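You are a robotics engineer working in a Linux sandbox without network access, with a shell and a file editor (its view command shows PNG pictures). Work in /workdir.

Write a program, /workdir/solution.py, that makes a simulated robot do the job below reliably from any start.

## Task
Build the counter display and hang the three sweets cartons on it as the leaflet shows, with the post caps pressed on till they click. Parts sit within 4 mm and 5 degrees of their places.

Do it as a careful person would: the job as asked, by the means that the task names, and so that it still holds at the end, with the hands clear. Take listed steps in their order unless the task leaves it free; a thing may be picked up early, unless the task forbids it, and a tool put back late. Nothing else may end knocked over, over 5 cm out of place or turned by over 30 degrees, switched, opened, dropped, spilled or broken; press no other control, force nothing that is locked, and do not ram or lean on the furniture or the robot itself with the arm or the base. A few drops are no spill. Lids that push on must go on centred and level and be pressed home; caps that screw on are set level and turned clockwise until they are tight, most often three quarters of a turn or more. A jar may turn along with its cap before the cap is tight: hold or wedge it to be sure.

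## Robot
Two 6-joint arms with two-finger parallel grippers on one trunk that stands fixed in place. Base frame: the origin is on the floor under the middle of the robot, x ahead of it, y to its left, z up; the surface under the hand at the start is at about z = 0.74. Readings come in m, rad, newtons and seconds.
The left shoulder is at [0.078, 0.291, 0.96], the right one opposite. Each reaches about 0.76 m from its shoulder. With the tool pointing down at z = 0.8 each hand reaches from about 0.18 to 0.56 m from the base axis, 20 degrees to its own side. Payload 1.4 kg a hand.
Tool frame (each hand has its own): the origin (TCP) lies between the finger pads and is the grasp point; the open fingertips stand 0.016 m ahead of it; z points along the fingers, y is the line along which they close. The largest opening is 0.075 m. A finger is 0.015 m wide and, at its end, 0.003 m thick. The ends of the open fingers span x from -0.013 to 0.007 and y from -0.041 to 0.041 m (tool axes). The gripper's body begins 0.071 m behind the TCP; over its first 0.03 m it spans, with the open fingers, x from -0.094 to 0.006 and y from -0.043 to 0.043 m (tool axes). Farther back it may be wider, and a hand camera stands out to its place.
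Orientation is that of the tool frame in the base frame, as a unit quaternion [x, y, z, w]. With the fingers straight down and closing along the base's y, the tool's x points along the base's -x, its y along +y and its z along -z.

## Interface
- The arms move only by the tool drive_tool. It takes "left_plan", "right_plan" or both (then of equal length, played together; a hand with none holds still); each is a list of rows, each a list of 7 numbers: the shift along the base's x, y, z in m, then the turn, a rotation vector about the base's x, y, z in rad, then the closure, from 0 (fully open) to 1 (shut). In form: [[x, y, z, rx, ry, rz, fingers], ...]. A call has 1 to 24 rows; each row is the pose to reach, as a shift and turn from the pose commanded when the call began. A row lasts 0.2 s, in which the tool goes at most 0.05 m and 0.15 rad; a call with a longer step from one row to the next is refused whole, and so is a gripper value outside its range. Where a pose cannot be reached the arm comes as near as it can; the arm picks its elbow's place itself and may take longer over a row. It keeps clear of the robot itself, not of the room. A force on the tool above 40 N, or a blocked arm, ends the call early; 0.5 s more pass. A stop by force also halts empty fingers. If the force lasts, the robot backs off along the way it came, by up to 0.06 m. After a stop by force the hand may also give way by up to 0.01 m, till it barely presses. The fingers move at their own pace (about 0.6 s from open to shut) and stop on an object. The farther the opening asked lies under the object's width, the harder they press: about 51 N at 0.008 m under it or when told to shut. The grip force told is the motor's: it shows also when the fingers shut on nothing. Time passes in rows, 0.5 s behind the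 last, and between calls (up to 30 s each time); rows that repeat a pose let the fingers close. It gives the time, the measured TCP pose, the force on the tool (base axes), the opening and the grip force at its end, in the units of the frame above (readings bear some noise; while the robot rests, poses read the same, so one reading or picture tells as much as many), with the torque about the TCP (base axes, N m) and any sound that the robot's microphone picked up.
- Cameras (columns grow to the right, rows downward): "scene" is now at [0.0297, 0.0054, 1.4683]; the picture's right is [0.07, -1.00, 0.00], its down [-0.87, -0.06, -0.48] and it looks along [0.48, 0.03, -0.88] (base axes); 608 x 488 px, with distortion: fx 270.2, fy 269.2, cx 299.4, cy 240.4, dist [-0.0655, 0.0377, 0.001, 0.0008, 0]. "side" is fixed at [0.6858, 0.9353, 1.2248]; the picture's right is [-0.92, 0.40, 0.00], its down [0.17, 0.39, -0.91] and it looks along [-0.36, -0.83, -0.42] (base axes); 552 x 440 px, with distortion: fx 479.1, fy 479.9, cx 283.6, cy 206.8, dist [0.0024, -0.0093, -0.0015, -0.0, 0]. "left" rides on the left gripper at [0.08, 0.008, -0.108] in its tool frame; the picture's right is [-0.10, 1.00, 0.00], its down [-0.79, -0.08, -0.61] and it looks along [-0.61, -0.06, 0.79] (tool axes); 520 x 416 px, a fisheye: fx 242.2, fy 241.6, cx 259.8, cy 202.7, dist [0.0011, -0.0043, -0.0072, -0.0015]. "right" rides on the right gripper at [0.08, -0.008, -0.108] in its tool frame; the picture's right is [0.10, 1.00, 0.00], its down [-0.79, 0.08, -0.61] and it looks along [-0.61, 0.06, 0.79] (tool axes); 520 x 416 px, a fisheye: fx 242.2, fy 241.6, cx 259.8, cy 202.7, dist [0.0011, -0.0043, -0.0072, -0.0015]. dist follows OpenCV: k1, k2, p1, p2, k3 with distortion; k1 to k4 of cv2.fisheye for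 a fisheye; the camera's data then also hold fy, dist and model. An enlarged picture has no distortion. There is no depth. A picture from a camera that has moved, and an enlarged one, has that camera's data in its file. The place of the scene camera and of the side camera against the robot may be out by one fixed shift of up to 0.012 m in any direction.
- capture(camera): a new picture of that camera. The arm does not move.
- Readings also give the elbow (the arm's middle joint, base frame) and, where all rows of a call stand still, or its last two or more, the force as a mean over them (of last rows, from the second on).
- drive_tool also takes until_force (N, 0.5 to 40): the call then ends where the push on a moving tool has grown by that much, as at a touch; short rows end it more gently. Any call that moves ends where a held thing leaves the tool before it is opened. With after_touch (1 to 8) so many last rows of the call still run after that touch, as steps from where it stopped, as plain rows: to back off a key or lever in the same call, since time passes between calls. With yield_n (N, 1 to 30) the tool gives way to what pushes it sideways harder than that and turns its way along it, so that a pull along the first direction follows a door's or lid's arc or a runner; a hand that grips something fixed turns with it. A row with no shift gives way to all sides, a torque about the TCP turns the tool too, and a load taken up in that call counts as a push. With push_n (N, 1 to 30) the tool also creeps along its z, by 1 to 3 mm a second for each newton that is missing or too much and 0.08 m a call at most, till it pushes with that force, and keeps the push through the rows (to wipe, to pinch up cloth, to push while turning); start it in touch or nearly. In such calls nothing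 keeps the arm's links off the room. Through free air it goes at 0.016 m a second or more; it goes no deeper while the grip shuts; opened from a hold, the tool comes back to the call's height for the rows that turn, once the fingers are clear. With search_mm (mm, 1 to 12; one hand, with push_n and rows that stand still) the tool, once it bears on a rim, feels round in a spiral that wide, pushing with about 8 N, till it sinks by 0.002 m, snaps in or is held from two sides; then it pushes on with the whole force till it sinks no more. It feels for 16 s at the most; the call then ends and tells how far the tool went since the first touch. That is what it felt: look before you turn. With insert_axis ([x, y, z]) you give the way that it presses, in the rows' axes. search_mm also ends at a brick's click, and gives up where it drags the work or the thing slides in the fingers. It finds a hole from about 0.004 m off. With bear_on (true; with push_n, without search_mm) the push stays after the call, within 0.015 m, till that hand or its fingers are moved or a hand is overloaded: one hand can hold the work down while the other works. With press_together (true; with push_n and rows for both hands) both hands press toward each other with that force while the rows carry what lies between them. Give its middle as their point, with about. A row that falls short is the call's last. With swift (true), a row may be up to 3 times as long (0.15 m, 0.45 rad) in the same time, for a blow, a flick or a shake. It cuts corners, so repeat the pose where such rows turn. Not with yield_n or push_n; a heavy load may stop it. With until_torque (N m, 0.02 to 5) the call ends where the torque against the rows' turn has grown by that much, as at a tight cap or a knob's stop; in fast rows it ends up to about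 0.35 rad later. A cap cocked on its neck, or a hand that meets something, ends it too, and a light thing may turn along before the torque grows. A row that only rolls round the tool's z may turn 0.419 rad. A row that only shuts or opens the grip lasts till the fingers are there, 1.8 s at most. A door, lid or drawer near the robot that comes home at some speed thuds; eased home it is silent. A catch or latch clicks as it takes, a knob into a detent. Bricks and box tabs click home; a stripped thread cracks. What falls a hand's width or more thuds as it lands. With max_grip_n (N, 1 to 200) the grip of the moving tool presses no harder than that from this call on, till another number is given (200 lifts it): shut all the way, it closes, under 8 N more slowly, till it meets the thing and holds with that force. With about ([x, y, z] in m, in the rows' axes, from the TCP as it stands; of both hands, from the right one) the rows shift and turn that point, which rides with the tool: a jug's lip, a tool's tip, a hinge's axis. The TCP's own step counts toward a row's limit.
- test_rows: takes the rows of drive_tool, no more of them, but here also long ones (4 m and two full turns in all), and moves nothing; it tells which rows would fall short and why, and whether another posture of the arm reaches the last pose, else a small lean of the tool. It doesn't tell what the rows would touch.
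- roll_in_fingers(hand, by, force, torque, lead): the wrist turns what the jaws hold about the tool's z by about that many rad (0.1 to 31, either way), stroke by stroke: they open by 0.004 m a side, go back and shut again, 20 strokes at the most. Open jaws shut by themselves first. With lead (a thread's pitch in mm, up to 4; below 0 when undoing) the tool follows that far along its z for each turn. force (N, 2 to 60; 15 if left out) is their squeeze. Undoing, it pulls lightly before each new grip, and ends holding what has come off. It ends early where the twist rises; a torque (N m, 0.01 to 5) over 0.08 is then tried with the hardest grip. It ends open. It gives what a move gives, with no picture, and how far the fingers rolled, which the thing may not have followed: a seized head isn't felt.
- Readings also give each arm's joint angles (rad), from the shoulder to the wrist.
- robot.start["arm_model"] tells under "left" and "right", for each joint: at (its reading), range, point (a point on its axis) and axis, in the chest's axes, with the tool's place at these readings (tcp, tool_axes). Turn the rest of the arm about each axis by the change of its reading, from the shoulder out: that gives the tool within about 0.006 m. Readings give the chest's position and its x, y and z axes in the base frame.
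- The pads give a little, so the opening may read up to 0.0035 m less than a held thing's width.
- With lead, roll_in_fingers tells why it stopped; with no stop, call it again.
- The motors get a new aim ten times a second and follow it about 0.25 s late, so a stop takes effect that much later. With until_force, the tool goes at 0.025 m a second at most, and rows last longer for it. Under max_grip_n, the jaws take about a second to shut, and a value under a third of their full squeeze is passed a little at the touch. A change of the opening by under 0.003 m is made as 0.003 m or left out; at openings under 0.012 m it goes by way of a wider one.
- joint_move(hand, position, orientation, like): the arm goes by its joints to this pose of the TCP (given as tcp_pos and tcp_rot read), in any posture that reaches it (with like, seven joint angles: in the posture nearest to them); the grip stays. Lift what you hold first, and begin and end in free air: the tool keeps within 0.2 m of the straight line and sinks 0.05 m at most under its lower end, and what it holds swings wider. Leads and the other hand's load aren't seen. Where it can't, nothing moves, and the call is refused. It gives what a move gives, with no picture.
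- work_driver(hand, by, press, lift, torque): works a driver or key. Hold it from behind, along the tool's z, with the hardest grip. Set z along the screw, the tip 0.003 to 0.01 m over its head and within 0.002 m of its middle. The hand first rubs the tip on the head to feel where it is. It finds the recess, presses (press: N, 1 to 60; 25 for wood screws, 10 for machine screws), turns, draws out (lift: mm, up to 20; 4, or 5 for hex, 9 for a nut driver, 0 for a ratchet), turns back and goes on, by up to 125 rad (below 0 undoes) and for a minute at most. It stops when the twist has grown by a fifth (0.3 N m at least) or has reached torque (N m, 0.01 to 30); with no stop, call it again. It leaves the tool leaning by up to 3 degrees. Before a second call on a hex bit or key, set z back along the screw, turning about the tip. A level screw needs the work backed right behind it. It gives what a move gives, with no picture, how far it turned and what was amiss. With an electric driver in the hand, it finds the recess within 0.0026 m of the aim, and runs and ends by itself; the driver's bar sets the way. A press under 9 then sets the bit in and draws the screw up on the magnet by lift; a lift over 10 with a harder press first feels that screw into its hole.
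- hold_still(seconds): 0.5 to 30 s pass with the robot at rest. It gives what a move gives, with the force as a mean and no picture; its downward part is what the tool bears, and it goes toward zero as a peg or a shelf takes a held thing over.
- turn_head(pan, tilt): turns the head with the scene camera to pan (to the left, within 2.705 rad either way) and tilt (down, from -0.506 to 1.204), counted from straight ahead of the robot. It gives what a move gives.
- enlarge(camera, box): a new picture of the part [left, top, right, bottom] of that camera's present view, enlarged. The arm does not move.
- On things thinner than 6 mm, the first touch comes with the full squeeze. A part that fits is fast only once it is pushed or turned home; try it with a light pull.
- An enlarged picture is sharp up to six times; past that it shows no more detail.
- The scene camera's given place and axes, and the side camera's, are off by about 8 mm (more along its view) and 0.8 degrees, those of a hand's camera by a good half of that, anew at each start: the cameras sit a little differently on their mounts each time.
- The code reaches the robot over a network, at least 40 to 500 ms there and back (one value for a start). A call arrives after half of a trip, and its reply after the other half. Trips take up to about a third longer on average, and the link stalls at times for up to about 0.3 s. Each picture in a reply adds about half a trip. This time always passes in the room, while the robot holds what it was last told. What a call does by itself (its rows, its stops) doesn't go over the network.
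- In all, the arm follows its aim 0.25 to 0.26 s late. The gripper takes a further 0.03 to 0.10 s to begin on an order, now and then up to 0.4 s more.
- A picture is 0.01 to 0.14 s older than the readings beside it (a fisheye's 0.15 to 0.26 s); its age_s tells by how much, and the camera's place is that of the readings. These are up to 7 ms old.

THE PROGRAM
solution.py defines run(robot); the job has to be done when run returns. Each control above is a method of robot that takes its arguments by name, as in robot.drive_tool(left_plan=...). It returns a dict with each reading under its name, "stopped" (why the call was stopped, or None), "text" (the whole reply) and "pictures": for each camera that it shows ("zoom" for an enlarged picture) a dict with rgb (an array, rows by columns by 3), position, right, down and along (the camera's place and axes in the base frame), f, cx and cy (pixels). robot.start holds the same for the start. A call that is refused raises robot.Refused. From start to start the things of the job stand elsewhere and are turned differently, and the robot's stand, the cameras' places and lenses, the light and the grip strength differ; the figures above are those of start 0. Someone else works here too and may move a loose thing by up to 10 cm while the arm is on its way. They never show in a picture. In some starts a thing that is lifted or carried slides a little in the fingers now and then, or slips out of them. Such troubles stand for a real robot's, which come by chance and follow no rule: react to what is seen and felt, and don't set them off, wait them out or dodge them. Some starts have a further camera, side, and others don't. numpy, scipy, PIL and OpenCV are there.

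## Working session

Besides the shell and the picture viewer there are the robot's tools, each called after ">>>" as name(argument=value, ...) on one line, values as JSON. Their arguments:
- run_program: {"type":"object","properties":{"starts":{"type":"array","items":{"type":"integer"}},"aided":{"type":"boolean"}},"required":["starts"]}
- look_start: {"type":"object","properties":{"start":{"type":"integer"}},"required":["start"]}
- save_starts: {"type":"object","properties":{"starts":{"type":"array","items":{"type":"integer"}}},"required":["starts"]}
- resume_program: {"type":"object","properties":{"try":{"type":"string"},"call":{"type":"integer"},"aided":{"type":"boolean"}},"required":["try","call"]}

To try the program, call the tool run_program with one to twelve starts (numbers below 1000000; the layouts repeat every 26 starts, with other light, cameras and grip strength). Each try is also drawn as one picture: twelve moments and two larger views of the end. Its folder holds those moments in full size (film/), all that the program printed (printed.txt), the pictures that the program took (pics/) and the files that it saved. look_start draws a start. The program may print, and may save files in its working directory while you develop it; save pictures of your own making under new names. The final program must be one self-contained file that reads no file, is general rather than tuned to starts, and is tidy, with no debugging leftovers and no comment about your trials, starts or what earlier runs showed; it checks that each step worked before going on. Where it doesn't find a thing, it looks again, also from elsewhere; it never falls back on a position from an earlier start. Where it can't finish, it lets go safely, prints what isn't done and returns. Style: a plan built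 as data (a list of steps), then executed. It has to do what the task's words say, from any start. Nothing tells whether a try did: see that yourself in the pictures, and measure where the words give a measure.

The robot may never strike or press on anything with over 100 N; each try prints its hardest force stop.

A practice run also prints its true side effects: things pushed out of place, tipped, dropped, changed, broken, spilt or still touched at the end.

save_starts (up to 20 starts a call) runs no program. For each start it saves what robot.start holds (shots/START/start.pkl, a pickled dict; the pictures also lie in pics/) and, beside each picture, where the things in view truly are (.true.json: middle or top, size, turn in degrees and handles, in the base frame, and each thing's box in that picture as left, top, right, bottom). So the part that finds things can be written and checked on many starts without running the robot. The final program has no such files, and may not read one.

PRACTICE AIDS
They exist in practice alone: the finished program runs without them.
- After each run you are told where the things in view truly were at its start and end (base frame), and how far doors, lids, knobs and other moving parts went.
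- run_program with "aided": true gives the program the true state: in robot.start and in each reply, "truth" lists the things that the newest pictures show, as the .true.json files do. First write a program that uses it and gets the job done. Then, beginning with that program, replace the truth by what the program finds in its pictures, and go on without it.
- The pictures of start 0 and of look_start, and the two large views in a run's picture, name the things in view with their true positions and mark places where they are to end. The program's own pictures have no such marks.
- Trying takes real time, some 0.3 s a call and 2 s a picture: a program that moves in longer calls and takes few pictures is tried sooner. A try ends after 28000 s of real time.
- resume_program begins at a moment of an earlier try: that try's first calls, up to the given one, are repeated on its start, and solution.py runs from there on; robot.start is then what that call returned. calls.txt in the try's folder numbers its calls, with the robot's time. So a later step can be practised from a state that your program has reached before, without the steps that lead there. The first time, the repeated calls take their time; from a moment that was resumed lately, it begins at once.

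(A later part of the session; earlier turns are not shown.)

>>> run_program(starts=[336,337,338,339,340,341,342,343,344,345,346,347], aided=true)

```text
start 336: the program ran to its end; ended at 1039 s after 639 calls; force stops 0; side effects: none; picture: runs/034_start336/film.png
truly, at the start (base frame, m): grooved post middle [0.56, -0.1, 0.874], turned -90.0 degrees; grooved post middle [0.56, -0.19, 0.874], turned -90.0 degrees; plain pegboard middle [0.435, 0.445, 0.784], turned -90.0 degrees; notched pegboard middle [0.525, 0.445, 0.791], turned -90.0 degrees; header sign middle [0.345, 0.445, 0.774], turned -90.0 degrees; display hook middle [0.438, -0.09, 0.781], turned -90.0 degrees; red sweets carton middle [0.589, -0.029, 0.797], turned -92.0 degrees; display hook middle [0.438, -0.16, 0.781], turned -90.0 degrees; yellow sweets carton middle [0.262, -0.125, 0.797], turned 155.0 degrees; display hook middle [0.438, -0.23, 0.781], turned -90.0 degrees; pink sweets carton middle [0.341, 0.009, 0.797], turned -130.0 degrees; post cap middle [0.369, 0.111, 0.757], turned 85.0 degrees; post cap middle [0.339, -0.17, 0.757], turned 103.0 degrees; stand board middle [0.435, 0.13, 0.769], turned -90.0 degrees; stand foot middle [0.465, 0.13, 0.771], turned -90.0 degrees
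truly, at the end (base frame, m): grooved post middle [0.489, 0.25, 0.884], turned -90.0 degrees; grooved post middle [0.489, 0.01, 0.884], turned -90.0 degrees; plain pegboard middle [0.49, 0.129, 0.829], turned 90.0 degrees; notched pegboard middle [0.489, 0.129, 0.906], turned -90.0 degrees; header sign middle [0.488, 0.13, 0.974], turned 90.0 degrees; display hook middle [0.461, 0.199, 0.922], turned -90.0 degrees; red sweets carton middle [0.452, 0.199, 0.872], turned 89.0 degrees; display hook middle [0.461, 0.129, 0.922], turned -90.0 degrees; yellow sweets carton middle [0.453, 0.13, 0.872], turned -87.0 degrees; display hook middle [0.461, 0.059, 0.922], turned -90.0 degrees; pink sweets carton middle [0.454, 0.059, 0.872], turned -90.0 degrees; post cap middle [0.489, 0.25, 1.009], turned 90.0 degrees; post cap middle [0.489, 0.01, 1.009], turned 90.0 degrees
Setback: the red carton slipped out of the right hand.
Setback: the red carton slipped out of the left hand.
Setback: the yellow carton slipped out of the right hand.

start 337: the program ran to its end; ended at 1102 s after 662 calls; force stops 0; side effects: none; picture: runs/034_start337/film.png
truly, at the start (base frame, m): grooved post middle [0.61, -0.25, 0.874], turned -90.0 degrees; grooved post middle [0.61, -0.34, 0.874], turned -90.0 degrees; plain pegboard middle [0.485, 0.295, 0.784], turned -90.0 degrees; notched pegboard middle [0.575, 0.295, 0.791], turned -90.0 degrees; header sign middle [0.395, 0.295, 0.774], turned -90.0 degrees; display hook middle [0.488, -0.24, 0.781], turned -90.0 degrees; red sweets carton middle [0.36, -0.319, 0.797], turned 168.0 degrees; display hook middle [0.488, -0.31, 0.781], turned -90.0 degrees; yellow sweets carton middle [0.35, -0.489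, 0.794], turned -106.0 degrees; display hook middle [0.488, -0.38, 0.781], turned -90.0 degrees; pink sweets carton middle [0.386, -0.529, 0.757], turned 146.0 degrees; post cap middle [0.359, 0.252, 0.757], turned -156.0 degrees; post cap middle [0.368, -0.102, 0.757], turned -115.0 degrees; stand board middle [0.485, -0.02, 0.769], turned -90.0 degrees; stand foot middle [0.515, -0.02, 0.771], turned -90.0 degrees
truly, at the end (base frame, m): grooved post middle [0.539, 0.1, 0.884], turned -90.0 degrees; grooved post middle [0.539, -0.14, 0.884], turned -90.0 degrees; plain pegboard middle [0.54, -0.021, 0.829], turned -90.0 degrees; notched pegboard middle [0.539, -0.019, 0.906], turned -90.0 degrees; header sign middle [0.537, -0.019, 0.974], turned 90.0 degrees; display hook middle [0.511, 0.051, 0.922], turned -90.0 degrees; red sweets carton middle [0.501, 0.051, 0.872], turned -89.0 degrees; display hook middle [0.511, -0.019, 0.922], turned -90.0 degrees; yellow sweets carton middle [0.502, -0.019, 0.872], turned -90.0 degrees; display hook middle [0.511, -0.089, 0.922], turned -90.0 degrees; pink sweets carton middle [0.501, -0.089, 0.872], turned -89.0 degrees; post cap middle [0.537, 0.1, 1.009], turned -90.0 degrees; post cap middle [0.538, -0.14, 1.009], turned -90.0 degrees
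Setback: the cap slipped out of the left hand.
Setback: the cap slipped out of the left hand.
Setback: the red carton does not go into place.
Setback: the yellow carton slipped out of the right hand.

start 338: the program ran to its end; ended at 1368 s after 827 calls; force stops 0; side effects: none; picture: runs/034_start338/film.png
truly, at the start (base frame, m): grooved post middle [0.51, -0.15, 0.874], turned -90.0 degrees; grooved post middle [0.51, -0.24, 0.874], turned -90.0 degrees; plain pegboard middle [0.385, 0.395, 0.784], turned -90.0 degrees; notched pegboard middle [0.475, 0.395, 0.791], turned -90.0 degrees; header sign middle [0.295, 0.395, 0.774], turned -90.0 degrees; display hook middle [0.388, -0.14, 0.781], turned -90.0 degrees; red sweets carton middle [0.247, -0.093, 0.797], turned 167.0 degrees; display hook middle [0.388, -0.21, 0.781], turned -90.0 degrees; yellow sweets carton middle [0.225, -0.247, 0.797], turned -21.0 degrees; display hook middle [0.388, -0.28, 0.781], turned -90.0 degrees; pink sweets carton middle [0.265, -0.363, 0.797], turned 104.0 degrees; post cap middle [0.212, 0.353, 0.757], turned 118.0 degrees; post cap middle [0.521, 0.086, 0.757], turned 89.0 degrees; stand board middle [0.385, 0.08, 0.769], turned -90.0 degrees; stand foot middle [0.415, 0.08, 0.771], turned -90.0 degrees
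truly, at the end (base frame, m): grooved post middle [0.439, 0.2, 0.884], turned -90.0 degrees; grooved post middle [0.439, -0.04, 0.884], turned -90.0 degrees; plain pegboard middle [0.44, 0.081, 0.829], turned -90.0 degrees; notched pegboard middle [0.439, 0.081, 0.906], turned -90.0 degrees; header sign middle [0.439, 0.081, 0.974], turned 90.0 degrees; display hook middle [0.411, 0.151, 0.922], turned -90.0 degrees; red sweets carton middle [0.404, 0.151, 0.872], turned 90.0 degrees; display hook middle [0.411, 0.081, 0.922], turned -90.0 degrees; yellow sweets carton middle [0.402, 0.081, 0.872], turned 90.0 degrees; display hook middle [0.411, 0.011, 0.922], turned -90.0 degrees; pink sweets carton middle [0.404, 0.011, 0.872], turned -90.0 degrees; post cap middle [0.439, 0.2, 1.009], turned -90.0 degrees; post cap middle [0.439, -0.04, 1.009], turned 90.0 degrees
Setback: the plain pegboard slipped out of the left hand.
Setback: the hook is not where it was.
Setback: the hook slipped out of the left hand.
Setback: the hook slipped out of the right hand.
Setback: the hook slipped out of the right hand.
Setback: the right hand did not get hold of the hook.
Setback: the cap slipped out of the left hand.
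Setback: the red carton slipped out of the left hand.

start 339: the program ran to its end; ended at 1310 s after 814 calls; force stops 0; side effects: none; picture: runs/034_start339/film.png
truly, at the start (base frame, m): grooved post middle [0.56, -0.15, 0.874], turned -90.0 degrees; grooved post middle [0.56, -0.24, 0.874], turned -90.0 degrees; plain pegboard middle [0.435, 0.395, 0.784], turned -90.0 degrees; notched pegboard middle [0.525, 0.395, 0.791], turned -90.0 degrees; header sign middle [0.345, 0.395, 0.774], turned -90.0 degrees; display hook middle [0.438, -0.14, 0.781], turned -90.0 degrees; red sweets carton middle [0.295, 0.19, 0.797], turned 35.0 degrees; display hook middle [0.438, -0.21, 0.781], turned -90.0 degrees; yellow sweets carton middle [0.351, -0.086, 0.797], turned 58.0 degrees; display hook middle [0.438, -0.28, 0.781], turned -90.0 degrees; pink sweets carton middle [0.42, -0.447, 0.757], turned 17.0 degrees; post cap middle [0.299, 0.426, 0.757], turned -103.0 degrees; post cap middle [0.288, -0.047, 0.757], turned -104.0 degrees; stand board middle [0.435, 0.08, 0.769], turned -90.0 degrees; stand foot middle [0.465, 0.08, 0.771], turned -90.0 degrees
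truly, at the end (base frame, m): grooved post middle [0.489, 0.2, 0.884], turned -90.0 degrees; grooved post middle [0.489, -0.04, 0.884], turned -90.0 degrees; plain pegboard middle [0.49, 0.081, 0.829], turned 90.0 degrees; notched pegboard middle [0.489, 0.081, 0.906], turned -90.0 degrees; header sign middle [0.488, 0.08, 0.974], turned -90.0 degrees; display hook middle [0.461, 0.151, 0.922], turned -90.0 degrees; red sweets carton middle [0.451, 0.151, 0.872], turned -90.0 degrees; display hook middle [0.461, 0.081, 0.922], turned -90.0 degrees; yellow sweets carton middle [0.452, 0.081, 0.872], turned 90.0 degrees; display hook middle [0.461, 0.011, 0.922], turned -90.0 degrees; pink sweets carton middle [0.452, 0.012, 0.872], turned 90.0 degrees; post cap middle [0.489, 0.2, 1.008], turned -90.0 degrees; post cap middle [0.489, -0.04, 1.009], turned 91.0 degrees
Setback: the post slipped out of the right hand.
Setback: the notched pegboard slipped out of the left hand.
Setback: the notched pegboard slipped out of the left hand.
Setback: no way to bring the notched pegboard there.
Setback: the sign slipped out of the right hand.
Setback: the cap did not click.
Setback: the cap did not click.
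Setback: the cap did not click.
Setback: the cap did not click.
Setback: the cap did not click.
Setback: the red carton has turned too far in the fingers.
Not done: the left cap pressed till it clicks.

start 340: the program ran to its end; ended at 947 s after 601 calls; force stops 0; side effects: none; picture: runs/034_start340/film.png
truly, at the start (base frame, m): grooved post middle [0.61, -0.15, 0.874], turned -90.0 degrees; grooved post middle [0.61, -0.24, 0.874], turned -90.0 degrees; plain pegboard middle [0.485, 0.395, 0.784], turned -90.0 degrees; notched pegboard middle [0.575, 0.395, 0.791], turned -90.0 degrees; header sign middle [0.395, 0.395, 0.774], turned -90.0 degrees; display hook middle [0.488, -0.14, 0.781], turned -90.0 degrees; red sweets carton middle [0.41, 0.144, 0.797], turned -95.0 degrees; display hook middle [0.488, -0.21, 0.781], turned -90.0 degrees; yellow sweets carton middle [0.741, -0.229, 0.757], turned 74.0 degrees; display hook middle [0.488, -0.28, 0.781], turned -90.0 degrees; pink sweets carton middle [0.357, -0.115, 0.797], turned -62.0 degrees; post cap middle [0.407, -0.018, 0.757], turned -99.0 degrees; post cap middle [0.366, -0.178, 0.757], turned -135.0 degrees; stand board middle [0.485, 0.08, 0.769], turned -90.0 degrees; stand foot middle [0.515, 0.08, 0.771], turned -90.0 degrees
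truly, at the end (base frame, m): grooved post middle [0.539, 0.2, 0.884], turned -90.0 degrees; grooved post middle [0.539, -0.04, 0.884], turned -90.0 degrees; plain pegboard middle [0.54, 0.079, 0.829], turned 90.0 degrees; notched pegboard middle [0.539, 0.081, 0.906], turned -90.0 degrees; header sign middle [0.538, 0.08, 0.974], turned 90.0 degrees; display hook middle [0.511, 0.151, 0.922], turned -90.0 degrees; red sweets carton middle [0.503, 0.15, 0.872], turned -91.0 degrees; display hook middle [0.511, 0.081, 0.922], turned -90.0 degrees; yellow sweets carton middle [0.502, 0.08, 0.872], turned 90.0 degrees; display hook middle [0.511, 0.011, 0.922], turned -90.0 degrees; pink sweets carton middle [0.504, 0.011, 0.872], turned -91.0 degrees; post cap middle [0.539, 0.2, 1.009], turned -89.0 degrees; post cap middle [0.538, -0.04, 1.009], turned -90.0 degrees
Setback: the cap is not where it was.
Setback: no free way for the right arm.
Setback: the yellow carton slipped out of the right hand.

start 341: the program ran to its end; ended at 597 s after 300 calls; force stops 0; side effects: none; picture: runs/034_start341/film.png
truly, at the start (base frame, m): grooved post middle [0.61, -0.15, 0.874], turned -90.0 degrees; grooved post middle [0.61, -0.24, 0.874], turned -90.0 degrees; plain pegboard middle [0.485, 0.395, 0.784], turned -90.0 degrees; notched pegboard middle [0.575, 0.395, 0.791], turned -90.0 degrees; header sign middle [0.395, 0.395, 0.774], turned -90.0 degrees; display hook middle [0.488, -0.14, 0.781], turned -90.0 degrees; red sweets carton middle [0.32, -0.336, 0.797], turned 100.0 degrees; display hook middle [0.488, -0.21, 0.781], turned -90.0 degrees; yellow sweets carton middle [0.409, -0.287, 0.797], turned -116.0 degrees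; display hook middle [0.488, -0.28, 0.781], turned -90.0 degrees; pink sweets carton middle [0.362, -0.038, 0.797], turned 61.0 degrees; post cap middle [0.348, 0.436, 0.757], turned 10.0 degrees; post cap middle [0.664, -0.127, 0.757], turned -67.0 degrees; stand board middle [0.485, 0.08, 0.769], turned -90.0 degrees; stand foot middle [0.515, 0.08, 0.771], turned -90.0 degrees
truly, at the end (base frame, m): grooved post middle [0.54, 0.2, 0.884], turned -90.0 degrees; grooved post middle [0.54, -0.04, 0.884], turned -90.0 degrees; plain pegboard middle [0.539, 0.08, 0.829], turned 90.0 degrees; notched pegboard middle [0.606, 0.081, 0.758], turned -92.0 degrees; header sign middle [0.395, 0.395, 0.774], turned -90.0 degrees; display hook middle [0.488, -0.14, 0.781], turned -90.0 degrees; red sweets carton middle [0.32, -0.336, 0.797], turned 100.0 degrees; display hook middle [0.488, -0.21, 0.781], turned -90.0 degrees; yellow sweets carton middle [0.409, -0.287, 0.797], turned -116.0 degrees; display hook middle [0.488, -0.28, 0.781], turned -90.0 degrees; pink sweets carton middle [0.362, -0.038, 0.797], turned 61.0 degrees; post cap middle [0.348, 0.436, 0.757], turned 10.0 degrees; post cap middle [0.664, -0.127, 0.757], turned -67.0 degrees
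Setback: the notched pegboard slipped out of the left hand.
Setback: the notched pegboard slipped out of the left hand.
Setback: there is no way to get at the notched pegboard.
Setback: there is no way to get at the notched pegboard.
Setback: there is no way to get at the notched pegboard.
Setback: there is no way to get at the notched pegboard.
Setback: there is no way to get at the notched pegboard.
Setback: there is no way to get at the notched pegboard.
Setback: there is no way to get at the notched pegboard.
Setback: there is no way to get at the notched pegboard.
Setback: there is no way to get at the notched pegboard.
Setback: there is no way to get at the notched pegboard.
Setback: there is no way to get at the notched pegboard.
Setback: there is no way to get at the notched pegboard.
Not done: the notched pegboard into the grooves.
Not done: the left hook into its notch.
Not done: the middle hook into its notch.
Not done: the right hook into its notch.
Not done: the sign into the grooves.
Not done: the left cap onto its post.
Not done: the left cap pressed till it clicks.
Not done: the right cap onto its post.
Not done: the right cap pressed till it clicks.
Not done: the red carton onto the left hook.
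Not done: the yellow carton onto the middle hook.
Not done: the pink carton onto the right hook.

start 342: the program ran to its end; ended at 1187 s after 635 calls; force stops 0; side effects: none; picture: runs/034_start342/film.png
truly, at the start (base frame, m): grooved post middle [0.51, -0.3, 0.874], turned -90.0 degrees; grooved post middle [0.51, -0.39, 0.874], turned -90.0 degrees; plain pegboard middle [0.385, 0.245, 0.784], turned -90.0 degrees; notched pegboard middle [0.475, 0.245, 0.791], turned -90.0 degrees; header sign middle [0.295, 0.245, 0.774], turned -90.0 degrees; display hook middle [0.388, -0.29, 0.781], turned -90.0 degrees; red sweets carton middle [0.448, -0.501, 0.797], turned -118.0 degrees; display hook middle [0.388, -0.36, 0.781], turned -90.0 degrees; yellow sweets carton middle [0.537, -0.199, 0.797], turned 106.0 degrees; display hook middle [0.388, -0.43, 0.781], turned -90.0 degrees; pink sweets carton middle [0.315, -0.51, 0.797], turned -65.0 degrees; post cap middle [0.245, -0.064, 0.757], turned -176.0 degrees; post cap middle [0.256, -0.179, 0.757], turned 92.0 degrees; stand foot middle [0.415, -0.07, 0.771], turned -90.0 degrees; stand board middle [0.385, -0.07, 0.769], turned -90.0 degrees; orange lead middle [0.49, 0.574, 0.743]
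truly, at the end (base frame, m): grooved post middle [0.439, 0.051, 0.884], turned -90.0 degrees; grooved post middle [0.439, -0.19, 0.884], turned -90.0 degrees; plain pegboard middle [0.44, -0.069, 0.829], turned -90.0 degrees; notched pegboard middle [0.439, -0.068, 0.906], turned -90.0 degrees; header sign middle [0.439, -0.067, 0.974], turned -90.0 degrees; display hook middle [0.411, 0.002, 0.922], turned -90.0 degrees; red sweets carton middle [0.401, 0.002, 0.872], turned -89.0 degrees; display hook middle [0.411, -0.067, 0.922], turned -90.0 degrees; yellow sweets carton middle [0.403, -0.068, 0.872], turned 93.0 degrees; display hook middle [0.412, -0.138, 0.922], turned -90.0 degrees; pink sweets carton middle [0.404, -0.137, 0.872], turned -90.0 degrees; post cap middle [0.439, 0.053, 1.009], turned -90.0 degrees; post cap middle [0.439, -0.19, 1.01], turned -90.0 degrees; orange lead middle [0.49, 0.574, 0.743]
Setback: the hook slipped out of the right hand.
Setback: the hook slipped out of the right hand.
Setback: the yellow carton slipped out of the right hand.

start 343: the program ran to its end; ended at 956 s after 656 calls; force stops 0; side effects: none; picture: runs/034_start343/film.png
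truly, at the start (base frame, m): grooved post middle [0.51, -0.15, 0.874], turned -90.0 degrees; grooved post middle [0.51, -0.24, 0.874], turned -90.0 degrees; plain pegboard middle [0.385, 0.395, 0.784], turned -90.0 degrees; notched pegboard middle [0.475, 0.395, 0.791], turned -90.0 degrees; header sign middle [0.295, 0.395, 0.774], turned -90.0 degrees; display hook middle [0.388, -0.14, 0.781], turned -90.0 degrees; red sweets carton middle [0.284, -0.366, 0.797], turned 105.0 degrees; display hook middle [0.388, -0.21, 0.781], turned -90.0 degrees; yellow sweets carton middle [0.224, -0.274, 0.797], turned -35.0 degrees; display hook middle [0.388, -0.28, 0.781], turned -90.0 degrees; pink sweets carton middle [0.502, -0.313, 0.797], turned -97.0 degrees; post cap middle [0.289, 0.23, 0.757], turned 118.0 degrees; post cap middle [0.218, 0.153, 0.757], turned -113.0 degrees; stand board middle [0.385, 0.08, 0.769], turned -90.0 degrees; stand foot middle [0.415, 0.08, 0.771], turned -90.0 degrees
truly, at the end (base frame, m): grooved post middle [0.439, 0.2, 0.884], turned -90.0 degrees; grooved post middle [0.439, -0.04, 0.884], turned -90.0 degrees; plain pegboard middle [0.44, 0.079, 0.829], turned 90.0 degrees; notched pegboard middle [0.439, 0.079, 0.906], turned -90.0 degrees; header sign middle [0.438, 0.079, 0.974], turned 90.0 degrees; display hook middle [0.411, 0.149, 0.922], turned -90.0 degrees; red sweets carton middle [0.403, 0.149, 0.872], turned 91.0 degrees; display hook middle [0.411, 0.079, 0.922], turned -90.0 degrees; yellow sweets carton middle [0.404, 0.079, 0.872], turned 90.0 degrees; display hook middle [0.411, 0.009, 0.922], turned -90.0 degrees; pink sweets carton middle [0.403, 0.009, 0.872], turned -90.0 degrees; post cap middle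 [0.439, 0.2, 1.009], turned -90.0 degrees; post cap middle [0.439, -0.04, 1.009], turned 90.0 degrees
Setback: no free way for the right arm.
Setback: the hook slipped out of the left hand.
Setback: the hook slipped out of the right hand.
Setback: the cap is not where it was.
Setback: the red carton slipped out of the right hand.

start 344: the program ran to its end; ended at 1229 s after 645 calls; force stops 0; side effects: none; picture: runs/034_start344/film.png
truly, at the start (base frame, m): grooved post middle [0.51, -0.15, 0.874], turned -90.0 degrees; grooved post middle [0.51, -0.24, 0.874], turned -90.0 degrees; plain pegboard middle [0.385, 0.395, 0.784], turned -90.0 degrees; notched pegboard middle [0.475, 0.395, 0.791], turned -90.0 degrees; header sign middle [0.295, 0.395, 0.774], turned -90.0 degrees; display hook middle [0.388, -0.14, 0.781], turned -90.0 degrees; red sweets carton middle [0.274, 0.002, 0.797], turned -138.0 degrees; display hook middle [0.388, -0.21, 0.781], turned -90.0 degrees; yellow sweets carton middle [0.291, -0.078, 0.797], turned -61.0 degrees; display hook middle [0.388, -0.28, 0.781], turned -90.0 degrees; pink sweets carton middle [0.267, -0.353, 0.797], turned 2.0 degrees; post cap middle [0.213, -0.083, 0.757], turned -140.0 degrees; post cap middle [0.581, -0.02, 0.752], turned -79.0 degrees; stand board middle [0.385, 0.08, 0.769], turned -90.0 degrees; stand foot middle [0.415, 0.08, 0.771], turned -90.0 degrees
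truly, at the end (base frame, m): grooved post middle [0.439, 0.2, 0.884], turned -90.0 degrees; grooved post middle [0.44, -0.04, 0.884], turned -90.0 degrees; plain pegboard middle [0.44, 0.08, 0.829], turned 90.0 degrees; notched pegboard middle [0.439, 0.08, 0.906], turned -90.0 degrees; header sign middle [0.439, 0.081, 0.974], turned 90.0 degrees; display hook middle [0.411, 0.15, 0.922], turned -90.0 degrees; red sweets carton middle [0.405, 0.15, 0.872], turned 90.0 degrees; display hook middle [0.412, 0.08, 0.922], turned -90.0 degrees; yellow sweets carton middle [0.403, 0.08, 0.872], turned 90.0 degrees; display hook middle [0.412, 0.011, 0.922], turned -90.0 degrees; pink sweets carton middle [0.403, 0.011, 0.872], turned 90.0 degrees; post cap middle [0.439, -0.04, 1.009], turned 90.0 degrees; post cap middle [0.439, 0.2, 1.009], turned -90.0 degrees
Setback: the cap is not where it was.
Setback: the right hand did not get hold of the cap.
Setback: no free way for the right arm.
Setback: no free way for the right arm.
Setback: no free way for the right arm.
Setback: no free way for the right arm.
Setback: no free way for the right arm.
Setback: no free way for the right arm.
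Setback: the hook slipped out of the left hand.
Setback: the red carton slipped out of the right hand.

start 345: the program ran to its end; ended at 3975 s after 1855 calls; force stops 0; side effects: none; picture: runs/034_start345/film.png
truly, at the start (base frame, m): grooved post middle [0.51, -0.15, 0.874], turned -90.0 degrees; grooved post middle [0.51, -0.24, 0.874], turned -90.0 degrees; plain pegboard middle [0.385, 0.395, 0.784], turned -90.0 degrees; notched pegboard middle [0.475, 0.395, 0.791], turned -90.0 degrees; header sign middle [0.295, 0.395, 0.774], turned -90.0 degrees; display hook middle [0.388, -0.14, 0.781], turned -90.0 degrees; red sweets carton middle [0.246, -0.052, 0.797], turned 55.0 degrees; display hook middle [0.388, -0.21, 0.781], turned -90.0 degrees; yellow sweets carton middle [0.357, -0.326, 0.797], turned 6.0 degrees; display hook middle [0.388, -0.28, 0.781], turned -90.0 degrees; pink sweets carton middle [0.525, -0.316, 0.797], turned -159.0 degrees; post cap middle [0.187, 0.374, 0.752], turned 87.0 degrees; post cap middle [0.479, -0.196, 0.757], turned -37.0 degrees; stand board middle [0.385, 0.08, 0.769], turned -90.0 degrees; stand foot middle [0.415, 0.08, 0.771], turned -90.0 degrees
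truly, at the end (base frame, m): grooved post middle [0.442, 0.201, 0.884], turned -90.0 degrees; grooved post middle [0.441, -0.04, 0.884], turned -90.0 degrees; plain pegboard middle [0.442, 0.08, 0.829], turned 90.0 degrees; notched pegboard middle [0.441, 0.081, 0.906], turned -90.0 degrees; header sign middle [0.422, 0.104, 0.936], turned 92.0 degrees; display hook middle [0.413, 0.152, 0.922], turned -90.0 degrees; red sweets carton middle [0.405, 0.152, 0.872], turned -89.0 degrees; display hook middle [0.413, 0.082, 0.922], turned -90.0 degrees; yellow sweets carton middle [0.403, 0.082, 0.872], turned 89.0 degrees; display hook middle [0.413, 0.012, 0.922], turned -90.0 degrees; pink sweets carton middle [0.403, 0.012, 0.872], turned -89.0 degrees; post cap middle [0.441, 0.201, 1.009], turned 90.0 degrees; post cap middle [0.44, -0.04, 1.009], turned 89.0 degrees
Setback: the sign slipped out of the left hand.
Setback: there is no way to get at the sign.
Setback: there is no way to get at the sign.
Setback: the sign does not go into place.
Setback: the sign does not go into place.
Setback: the left hand did not get hold of the sign.
Setback: the cap slipped out of the left hand.
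Setback: the cap slipped out of the right hand.
Setback: the red carton does not go into place.
Setback: the red carton does not go into place.
Setback: the red carton does not go into place.
Setback: the red carton does not go into place.
Setback: the red carton does not go into place.
Setback: the red carton does not go into place.
Setback: the red carton does not go into place.
Setback: the sign is no longer in its place.
Setback: no sign is to be found.
Setback: no sign is to be found.
Setback: the sign is not where it was.
Setback: no sign is to be found.
Setback: no sign is to be found.
Setback: no sign is to be found.
Setback: the sign is not where it was.
Not done: the sign into the grooves.

start 346: the program ran to its end; ended at 1200 s after 634 calls; force stops 0; side effects: none; picture: runs/034_start346/film.png
truly, at the start (base frame, m): grooved post middle [0.61, -0.1, 0.874], turned -90.0 degrees; grooved post middle [0.61, -0.19, 0.874], turned -90.0 degrees; plain pegboard middle [0.485, 0.445, 0.784], turned -90.0 degrees; notched pegboard middle [0.575, 0.445, 0.791], turned -90.0 degrees; header sign middle [0.395, 0.445, 0.774], turned -90.0 degrees; display hook middle [0.488, -0.09, 0.781], turned -90.0 degrees; red sweets carton middle [0.403, -0.08, 0.797], turned -18.0 degrees; display hook middle [0.488, -0.16, 0.781], turned -90.0 degrees; yellow sweets carton middle [0.393, 0.054, 0.797], turned -150.0 degrees; display hook middle [0.488, -0.23, 0.781], turned -90.0 degrees; pink sweets carton middle [0.571, -0.28, 0.797], turned 152.0 degrees; post cap middle [0.371, -0.025, 0.757], turned -91.0 degrees; post cap middle [0.301, 0.246, 0.755], turned 53.0 degrees; stand board middle [0.485, 0.13, 0.769], turned -90.0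 degrees; stand foot middle [0.515, 0.13, 0.771], turned -90.0 degrees
truly, at the end (base frame, m): grooved post middle [0.539, 0.25, 0.884], turned -90.0 degrees; grooved post middle [0.539, 0.01, 0.884], turned -90.0 degrees; plain pegboard middle [0.54, 0.13, 0.829], turned -90.0 degrees; notched pegboard middle [0.539, 0.131, 0.906], turned -90.0 degrees; header sign middle [0.538, 0.13, 0.974], turned -90.0 degrees; display hook middle [0.511, 0.201, 0.922], turned -90.0 degrees; red sweets carton middle [0.501, 0.201, 0.872], turned 76.0 degrees; display hook middle [0.511, 0.131, 0.922], turned -90.0 degrees; yellow sweets carton middle [0.504, 0.131, 0.872], turned -92.0 degrees; display hook middle [0.511, 0.06, 0.922], turned -90.0 degrees; pink sweets carton middle [0.504, 0.06, 0.872], turned 90.0 degrees; post cap middle [0.538, 0.01, 1.009], turned -90.0 degrees; post cap middle [0.538, 0.25, 1.009], turned -91.0 degrees
Setback: the hook slipped out of the right hand.
Setback: the sign slipped out of the left hand.

start 347: the program ran to its end; ended at 819 s after 557 calls; force stops 0; side effects: none; picture: runs/034_start347/film.png
truly, at the start (base frame, m): grooved post middle [0.61, -0.25, 0.874], turned -90.0 degrees; grooved post middle [0.61, -0.34, 0.874], turned -90.0 degrees; plain pegboard middle [0.485, 0.295, 0.784], turned -90.0 degrees; notched pegboard middle [0.575, 0.295, 0.791], turned -90.0 degrees; header sign middle [0.395, 0.295, 0.774], turned -90.0 degrees; display hook middle [0.488, -0.24, 0.781], turned -90.0 degrees; red sweets carton middle [0.5, -0.461, 0.797], turned -157.0 degrees; display hook middle [0.488, -0.31, 0.781], turned -90.0 degrees; yellow sweets carton middle [0.394, -0.281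, 0.797], turned -23.0 degrees; display hook middle [0.488, -0.38, 0.781], turned -90.0 degrees; pink sweets carton middle [0.361, -0.469, 0.797], turned -75.0 degrees; post cap middle [0.624, 0.025, 0.757], turned -149.0 degrees; post cap middle [0.411, -0.143, 0.757], turned 12.0 degrees; stand board middle [0.485, -0.02, 0.769], turned -90.0 degrees; stand foot middle [0.515, -0.02, 0.771], turned -90.0 degrees
truly, at the end (base frame, m): grooved post middle [0.539, 0.1, 0.884], turned -90.0 degrees; grooved post middle [0.539, -0.14, 0.884], turned -90.0 degrees; plain pegboard middle [0.54, -0.02, 0.829], turned 90.0 degrees; notched pegboard middle [0.539, -0.02, 0.906], turned -90.0 degrees; header sign middle [0.538, -0.02, 0.974], turned 90.0 degrees; display hook middle [0.511, 0.05, 0.922], turned -90.0 degrees; red sweets carton middle [0.503, 0.05, 0.872], turned -89.0 degrees; display hook middle [0.511, -0.021, 0.922], turned -90.0 degrees; yellow sweets carton middle [0.504, -0.021, 0.872], turned -90.0 degrees; display hook middle [0.511, -0.09, 0.922], turned -90.0 degrees; pink sweets carton middle [0.502, -0.09, 0.872], turned -90.0 degrees; post cap middle [0.538, 0.1, 1.009], turned -90.0 degrees; post cap middle [0.538, -0.14, 1.009], turned 90.0 degrees
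Setback: the hook slipped out of the right hand.
Setback: the yellow carton slipped out of the right hand.
```

```bash
cd /workdir; grep -v "miss\|MEM" runs/034_start346/trace.txt | grep -n "red carton\|carton q" | head -30 | cut -c1-210; grep -v "miss\|MEM" runs/034_start346/trace.txt | tail -22 | cut -c1-200
```

```text
2:[11 6/29] found red carton [-112.0, -210.0, 48.0] ERR[-0.0, -0.0, -0.0] yaw-0 tilt 0/0 v0.84 m0.62(t0) v0.84 m0.61(t0) v0.84 m0.62(t0)
17:[29 51/110] found red carton [-112.0, -210.0, 49.0] ERR[-0.5, 0.2, 0.5] yaw-0 tilt 0/0 v0.81 m0.66(t0) v0.81 m0.66(t0) v0.81 m0.66(t0)
325:[555 1071/2396] leg red carton 4.5 left at [-11.0, 0.0, 43.0] z [0.64, 0.0, -0.77] w52 -> peg 0 [-12.0, 70.0, 76.0]
327:[560 1081/2416] found red carton [-112.0, -210.0, 48.0] ERR[0.2, -0.1, 0.2] yaw-0 tilt 0/0 v0.78 m0.63(t0) v0.78 m0.63(t0) v0.78 m0.63(t0)
330:[567 1092/2435] look121 l m0.71/235 cam[-0.3 -0.4 -0.1 -0.0 -0.1 -0.1] | carton q0.70 d[0.5 0.4 0.1 -0.2 0.2 0.4] ERR[-0.0, 0.3, 0.0] yaw0 tilt 0/0
331:[567 1092/2436] leg red carton 4.5 left at [-11.0, 0.0, 43.0] z [0.64, 0.0, -0.77] w52 -> peg 0 [-12.0, 70.0, 76.0]
332:[571 1101/2456] look122 l m0.71/339 cam[0.4 -0.0 -0.2 -0.1 0.0 -0.1] | carton q0.71 d[0.0 -0.0 -0.1 -0.0 0.1 -0.2] ERR[-0.0, 0.6, -0.2] yaw0 tilt 1/1 | hook q0.65 d[-0.3 -0.0 -0.7 0.2 0.2 -0.1] ERR[0.9, -0.
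336:[579 1110/2480] look123 l m0.63/572 cam[0.6 0.0 0.5 0.0 -0.0 -0.1] | carton q0.70 d[1.2 -0.2 0.0 -0.1 -1.4 -0.8] ERR[-0.3, 0.6, -0.0] yaw0 tilt 1/1
337:[579 1110/2480] sits red carton [ 1.2 -0.2 -0.  -0.1 -1.4 -0.8]
344:[591 1130/2521] look126 l m0.68/308 cam[-0.1 -0.1 -0.0 0.1 -0.1 -0.1] | carton q0.69 d[-2.2 -0.0 1.3 0.2 0.4 2.7] ERR[1.1, -0.8, -0.6] yaw-0 tilt 1/1
346:[594 1134/2532] look127 l m0.67/410 cam[-0.8 0.4 -0.2 -0.1 -0.3 -0.1] | carton q0.74 d[-0.2 0.0 0.1 0.1 -0.4 0.5] ERR[0.8, 0.3, 0.3] yaw1 tilt 1/1 | hook q0.47 d[0.0 -0.2 -0.3 0.4 -0.9 0.1] ERR[1.6, 0.1, 0.
350:[602 1144/2561] look128 l m0.53/463 cam[0.3 0.5 0.7 0.0 0.0 -0.1] | carton q0.67 d[-0.3 0.1 -0.3 -0.1 0.5 -2.0] ERR[-0.1, -0.4, 0.1] yaw-0 tilt 1/1
358:[617 1169/2607] look131 r m0.58/526 cam[0.2 -1.0 1.0 -0.0 0.0 0.2] | carton q0.56 d[0.5 0.2 0.9 0.3 -0.2 0.2] ERR[-0.0, -0.1, 0.7] yaw-0 tilt 1/0
360:[621 1178/2629] look132 r m0.57/426 cam[1.1 0.5 -0.5 0.2 0.1 0.1] | carton q0.66 d[1.2 0.1 -2.9 -0.1 2.0 -0.4] ERR[1.8, 0.7, 0.5] yaw-1 tilt 2/3 | hook q0.42 d[-0.5 -0.1 0.2 0.7 -1.0 0.1] ERR[2.7, -0.3, 0.5
364:[631 1192/2660] look133 r m0.58/529 cam[0.2 0.3 0.7 0.3 -0.2 0.0] | carton q0.65 d[-0.5 -0.4 -0.5 -0.3 0.6 0.1] ERR[-0.2, 0.7, -0.2] yaw0 tilt 1/1
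367:[634 1200/2672] found red carton [-12.0, 71.0, 123.0] ERR[1.7, -0.4, -0.0] yaw13 tilt 1/1 v1.00 m0.62(t1)
[602 1144/2561] look128 l m0.53/463 cam[0.3 0.5 0.7 0.0 0.0 -0.1] | carton q0.67 d[-0.3 0.1 -0.3 -0.1 0.5 -2.0] ERR[-0.1, -0.4, 0.1] yaw-0 tilt 1/1
[602 1144/2561] sits yellow carton [-0.2  0.1 -0.3 -0.   0.5 -2. ]
[602 1144/2561] STATE 14 call 602
[603 1144/2563] leg pink carton 1.7 right at [-13.0, 0.0, 42.0] z [0.87, 0.0, -0.5] w52 -> peg 2 [-12.0, -70.0, 76.0]
[608 1156/2580] look129 r m0.59/312 cam[-0.2 0.1 0.1 -0.0 -0.1 0.0]
[608 1156/2583] found pink carton [56.0, -410.0, 48.0] ERR[0.4, -0.4, 0.0] yaw-1 tilt 0/0 v0.82 m0.61(t0) v0.82 m0.61(t0) v0.82 m0.61(t0)
[609 1163/2590]    drive right 6 {'until_force': 12} F [0.5, -0.9, 0.3] w 0.0651 0.1 
[613 1168/2597]    drive right 1 {'max_grip_n': 12.0} F [-0.6, -1.3, 2.0] w 0.0512 14.6 
[617 1169/2607] look131 r m0.58/526 cam[0.2 -1.0 1.0 -0.0 0.0 0.2] | carton q0.56 d[0.5 0.2 0.9 0.3 -0.2 0.2] ERR[-0.0, -0.1, 0.7] yaw-0 tilt 1/0
[617 1169/2607] leg pink carton 1.7 right at [-13.0, 0.0, 42.0] z [0.87, 0.0, -0.5] w52 -> peg 2 [-12.0, -70.0, 76.0]
[621 1178/2629] look132 r m0.57/426 cam[1.1 0.5 -0.5 0.2 0.1 0.1] | carton q0.66 d[1.2 0.1 -2.9 -0.1 2.0 -0.4] ERR[1.8, 0.7, 0.5] yaw-1 tilt 2/3 | hook q0.42 d[-0.5 -0.1 0.2 0.7 -1.0 0.1] ERR[2.7, -0.
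[624 1185/2642]    drive right 8 {'until_force': 6} F [-1.3, -1.1, -0.4] w 0.0511 13.7 
[627 1188/2650]    drive right 2 {'until_force': 10} F [0.9, -0.2, 1.4] w 0.0511 13.5 
[627 1188/2650] entered 1.0 short 0
[631 1192/2660] look133 r m0.58/529 cam[0.2 0.3 0.7 0.3 -0.2 0.0] | carton q0.65 d[-0.5 -0.4 -0.5 -0.3 0.6 0.1] ERR[-0.2, 0.7, -0.2] yaw0 tilt 1/1
[631 1192/2660] sits pink carton [-0.5 -0.4 -0.5 -0.3  0.6  0.1]
[634 1200/2672] found sign [25.0, 0.0, 225.0] ERR[1.6, 0.3, -0.2] yaw-0 tilt 1/0 v1.00 m0.54(t1)
[634 1200/2672] found red carton [-12.0, 71.0, 123.0] ERR[1.7, -0.4, -0.0] yaw13 tilt 1/1 v1.00 m0.62(t1)
[634 1200/2672] found yellow carton [-11.0, 2.0, 123.0] ERR[-0.1, 0.6, 0.1] yaw-0 tilt 1/1 v1.00 m0.68(t1)
[634 1200/2672] found pink carton [-11.0, -69.0, 123.0] ERR[-0.2, 0.7, -0.2] yaw0 tilt 1/1 v1.00 m0.77(t1)
[634 1200/2672] found cap [25.0, 120.0, 260.0] ERR[1.6, -0.0, -0.3] yaw0 tilt 1/0 v1.00 m0.69(t1)
[634 1200/2672] found cap [24.0, -120.0, 260.0] ERR[1.4, -0.1, -0.1] yaw0 tilt 0/0 v1.00 m0.74(t0)
```

```bash
cd /workdir; grep -v "miss\|MEM" runs/034_start339/trace.txt | grep -n "leg cap\|\] cap \|press \|entered\|probe\|heard\|snap\|click\|sits cap\|DROP" | tail -70 | head -48 | cut -c1-190; grep -c "" runs/034_start339/calls.txt; ls -la --time-style=full-iso runs/034_start*/trace.txt | awk '{print $7,$9}' | cut -c1-8,19-
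```

```text
216:[438 716/1665] DROP sign [ 26.  -1. 297.]
223:[454 728/1703] leg cap 2.6 left at [-2.0, 0.0, 21.0] z [0.34, 0.0, -0.94] w29 -> top 0 [25.0, 120.0, 252.0]
227:[458 737/1737] leg cap 7.0 left at [-1.0, 0.0, 21.0] z [0.0, 0.0, -1.0] w29 -> table [-169.0, -36.0, 0.0]
237:[471 768/1794] leg cap 7.0 left at [-1.0, 0.0, 21.0] z [0.0, 0.0, -1.0] w29 -> table [-169.0, -36.0, 0.0]
239:[474 781/1818] entered 0.4 short 0
243:[478 784/1831] leg cap 2.4 left at [2.0, 0.0, 21.0] z [-0.34, 0.0, -0.94] w29 -> top 0 [25.0, 120.0, 252.0]
253:[488 804/1879] leg cap 2.4 left at [2.0, 0.0, 21.0] z [-0.34, 0.0, -0.94] w29 -> top 0 [25.0, 120.0, 252.0]
256:[494 818/1909] probe 8.7
258:[495 820/1913] entered 0.0 short 0
260:[500 823/1925] sits cap [0.  0.1 0.3 0.5 0.2 0.5]
262:[500 823/1925] press left [ 0.26 -0.22 -0.94] [ 0.05 -0.97  0.24] 0.72
264:[509 836/1951] cap 7 [ 0.4  0.1 -1.   0.3  1.2  0.8] [0.1, 0.4, 8.9]
265:[510 838/1955] cap 13 [-0.8  0.6 -2.8  0.5  5.2  1.8] [-1.0, 0.8, 13.6]
266:[511 839/1958] cap 17 [-1.1  0.5 -3.5  2.1 10.5  3.2] [-1.4, -0.2, 15.3]
267:[512 840/1962] cap 21 [-1.8  0.7 -4.8  3.6 20.4  3.5] [-0.7, -0.2, 18.7]
268:[513 842/1965] cap 25 [-3.6  1.1 -7.5  6.  31.1  4. ] [0.8, -0.1, 20.7]
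269:[514 843/1969] cap 30 [ -5.3   2.8 -10.8  17.7  44.    4.8] [0.5, -0.9, 22.5]
271:[519 846/1984] TROUBLE the cap did not click 
274:[523 854/1998] press left [ 0.32  0.12 -0.94] [0.38 0.89 0.24] 0.79
276:[534 871/2031] cap 7 [ -0.1   0.8  -0.   -4.2 -12.3  -0.7] [0.1, -0.2, 8.9]
277:[535 872/2034] cap 13 [-2.4  1.3 -2.1  0.4  6.2 -1.4] [-1.6, -0.9, 13.0]
278:[536 873/2037] cap 17 [-2.5  0.7 -2.2  3.3  8.2 -2.9] [0.2, -0.6, 18.4]
279:[537 875/2041] cap 21 [-3.4  1.4 -4.6 -0.6 16.3 -1.6] [-0.8, -0.9, 20.5]
280:[538 876/2045] cap 25 [-5.1 -0.6 -6.6  0.2 24.1 -5.1] [-0.8, 0.2, 22.1]
281:[539 878/2049] cap 30 [-7.2 -1.2 -9.9 -3.2 38.5 -7.1] [-0.2, -0.2, 25.4]
283:[544 881/2063] TROUBLE the cap did not click 
286:[549 892/2078] press left [ 0.34 -0.   -0.94] [-0.66 -0.71 -0.24] 0.86
288:[559 905/2104] cap 7 [-1.9  1.5 -1.4  2.3  5.8  1.9] [0.7, -0.5, 6.9]
289:[560 906/2108] cap 13 [-2.2  1.8 -2.9  5.2 12.4  2.5] [0.2, -0.6, 11.5]
290:[561 908/2112] cap 17 [-3.7  2.  -3.6  5.3 21.2  6.3] [0.1, -0.1, 15.8]
291:[562 909/2115] cap 21 [-4.5  2.  -4.6  6.3 32.   8.2] [-1.4, 0.4, 16.6]
292:[563 910/2118] cap 25 [-5.5  2.5 -6.1  8.5 33.7  8.8] [0.1, 0.5, 19.7]
293:[564 912/2122] cap 30 [-5.5  3.4 -7.5  9.  37.6 10.8] [1.3, -0.5, 24.7]
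295:[569 915/2133] TROUBLE the cap did not click 
298:[573 922/2142] press left [ 0.32 -0.12 -0.94] [-0.38  0.89 -0.24] 0.79
300:[581 935/2161] cap 7 [-1.2  0.8 -1.1  1.  10.2  3.7] [-0.2, 0.4, 4.2]
301:[582 936/2164] cap 13 [-1.9 -0.  -2.1  1.3 12.1 -0.5] [0.3, 0.3, 10.4]
302:[583 937/2167] cap 17 [-2.3  0.1 -2.9  1.8 16.2  1.4] [1.3, -0.9, 13.9]
303:[584 939/2170] cap 21 [-2.7  0.2 -4.   4.7 25.6  1.4] [-0.3, 0.0, 17.1]
304:[585 940/2174] cap 25 [-3.8 -0.4 -5.6  5.9 29.4 -0.6] [0.1, 0.3, 19.5]
305:[586 942/2177] cap 30 [-5.2  0.2 -6.3  8.8 34.6 -4.3] [0.1, -0.6, 23.1]
307:[591 945/2190] TROUBLE the cap did not click 
310:[595 953/2201] press left [ 0.47 -0.17 -0.87] [-0.81  0.3  -0.5 ] 0.56
312:[604 966/2225] cap 7 [-2.1  0.6 -1.4  3.5  8.2 -3.5] [-0.2, -0.8, 6.5]
313:[605 967/2228] cap 13 [-2.   1.2 -3.3  3.5 12.1 -4.2] [1.6, 0.0, 11.6]
314:[606 968/2231] cap 17 [-3.5  0.9 -4.2  6.4 21.8 -3.5] [1.7, 0.3, 16.4]
315:[607 970/2234] cap 21 [-3.1  1.8 -6.   7.4 22.5 -3.2] [0.2, -0.6, 20.2]
316:[608 971/2237] cap 25 [-5.4  1.6 -7.5 10.3 32.2 -2.5] [1.1, -0.7, 22.2]
814
22:13:46 runs/034_start336/trace.txt
22:16:10 runs/034_start337/trace.txt
22:24:44 runs/034_start338/trace.txt
22:21:08 runs/034_start339/trace.txt
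22:08:29 runs/034_start340/trace.txt
21:54:20 runs/034_start341/trace.txt
22:19:12 runs/034_start342/trace.txt
22:12:05 runs/034_start343/trace.txt
22:16:06 runs/034_start344/trace.txt
23:19:03 runs/034_start345/trace.txt
22:17:43 runs/034_start346/trace.txt
22:05:25 runs/034_start347/trace.txt
```

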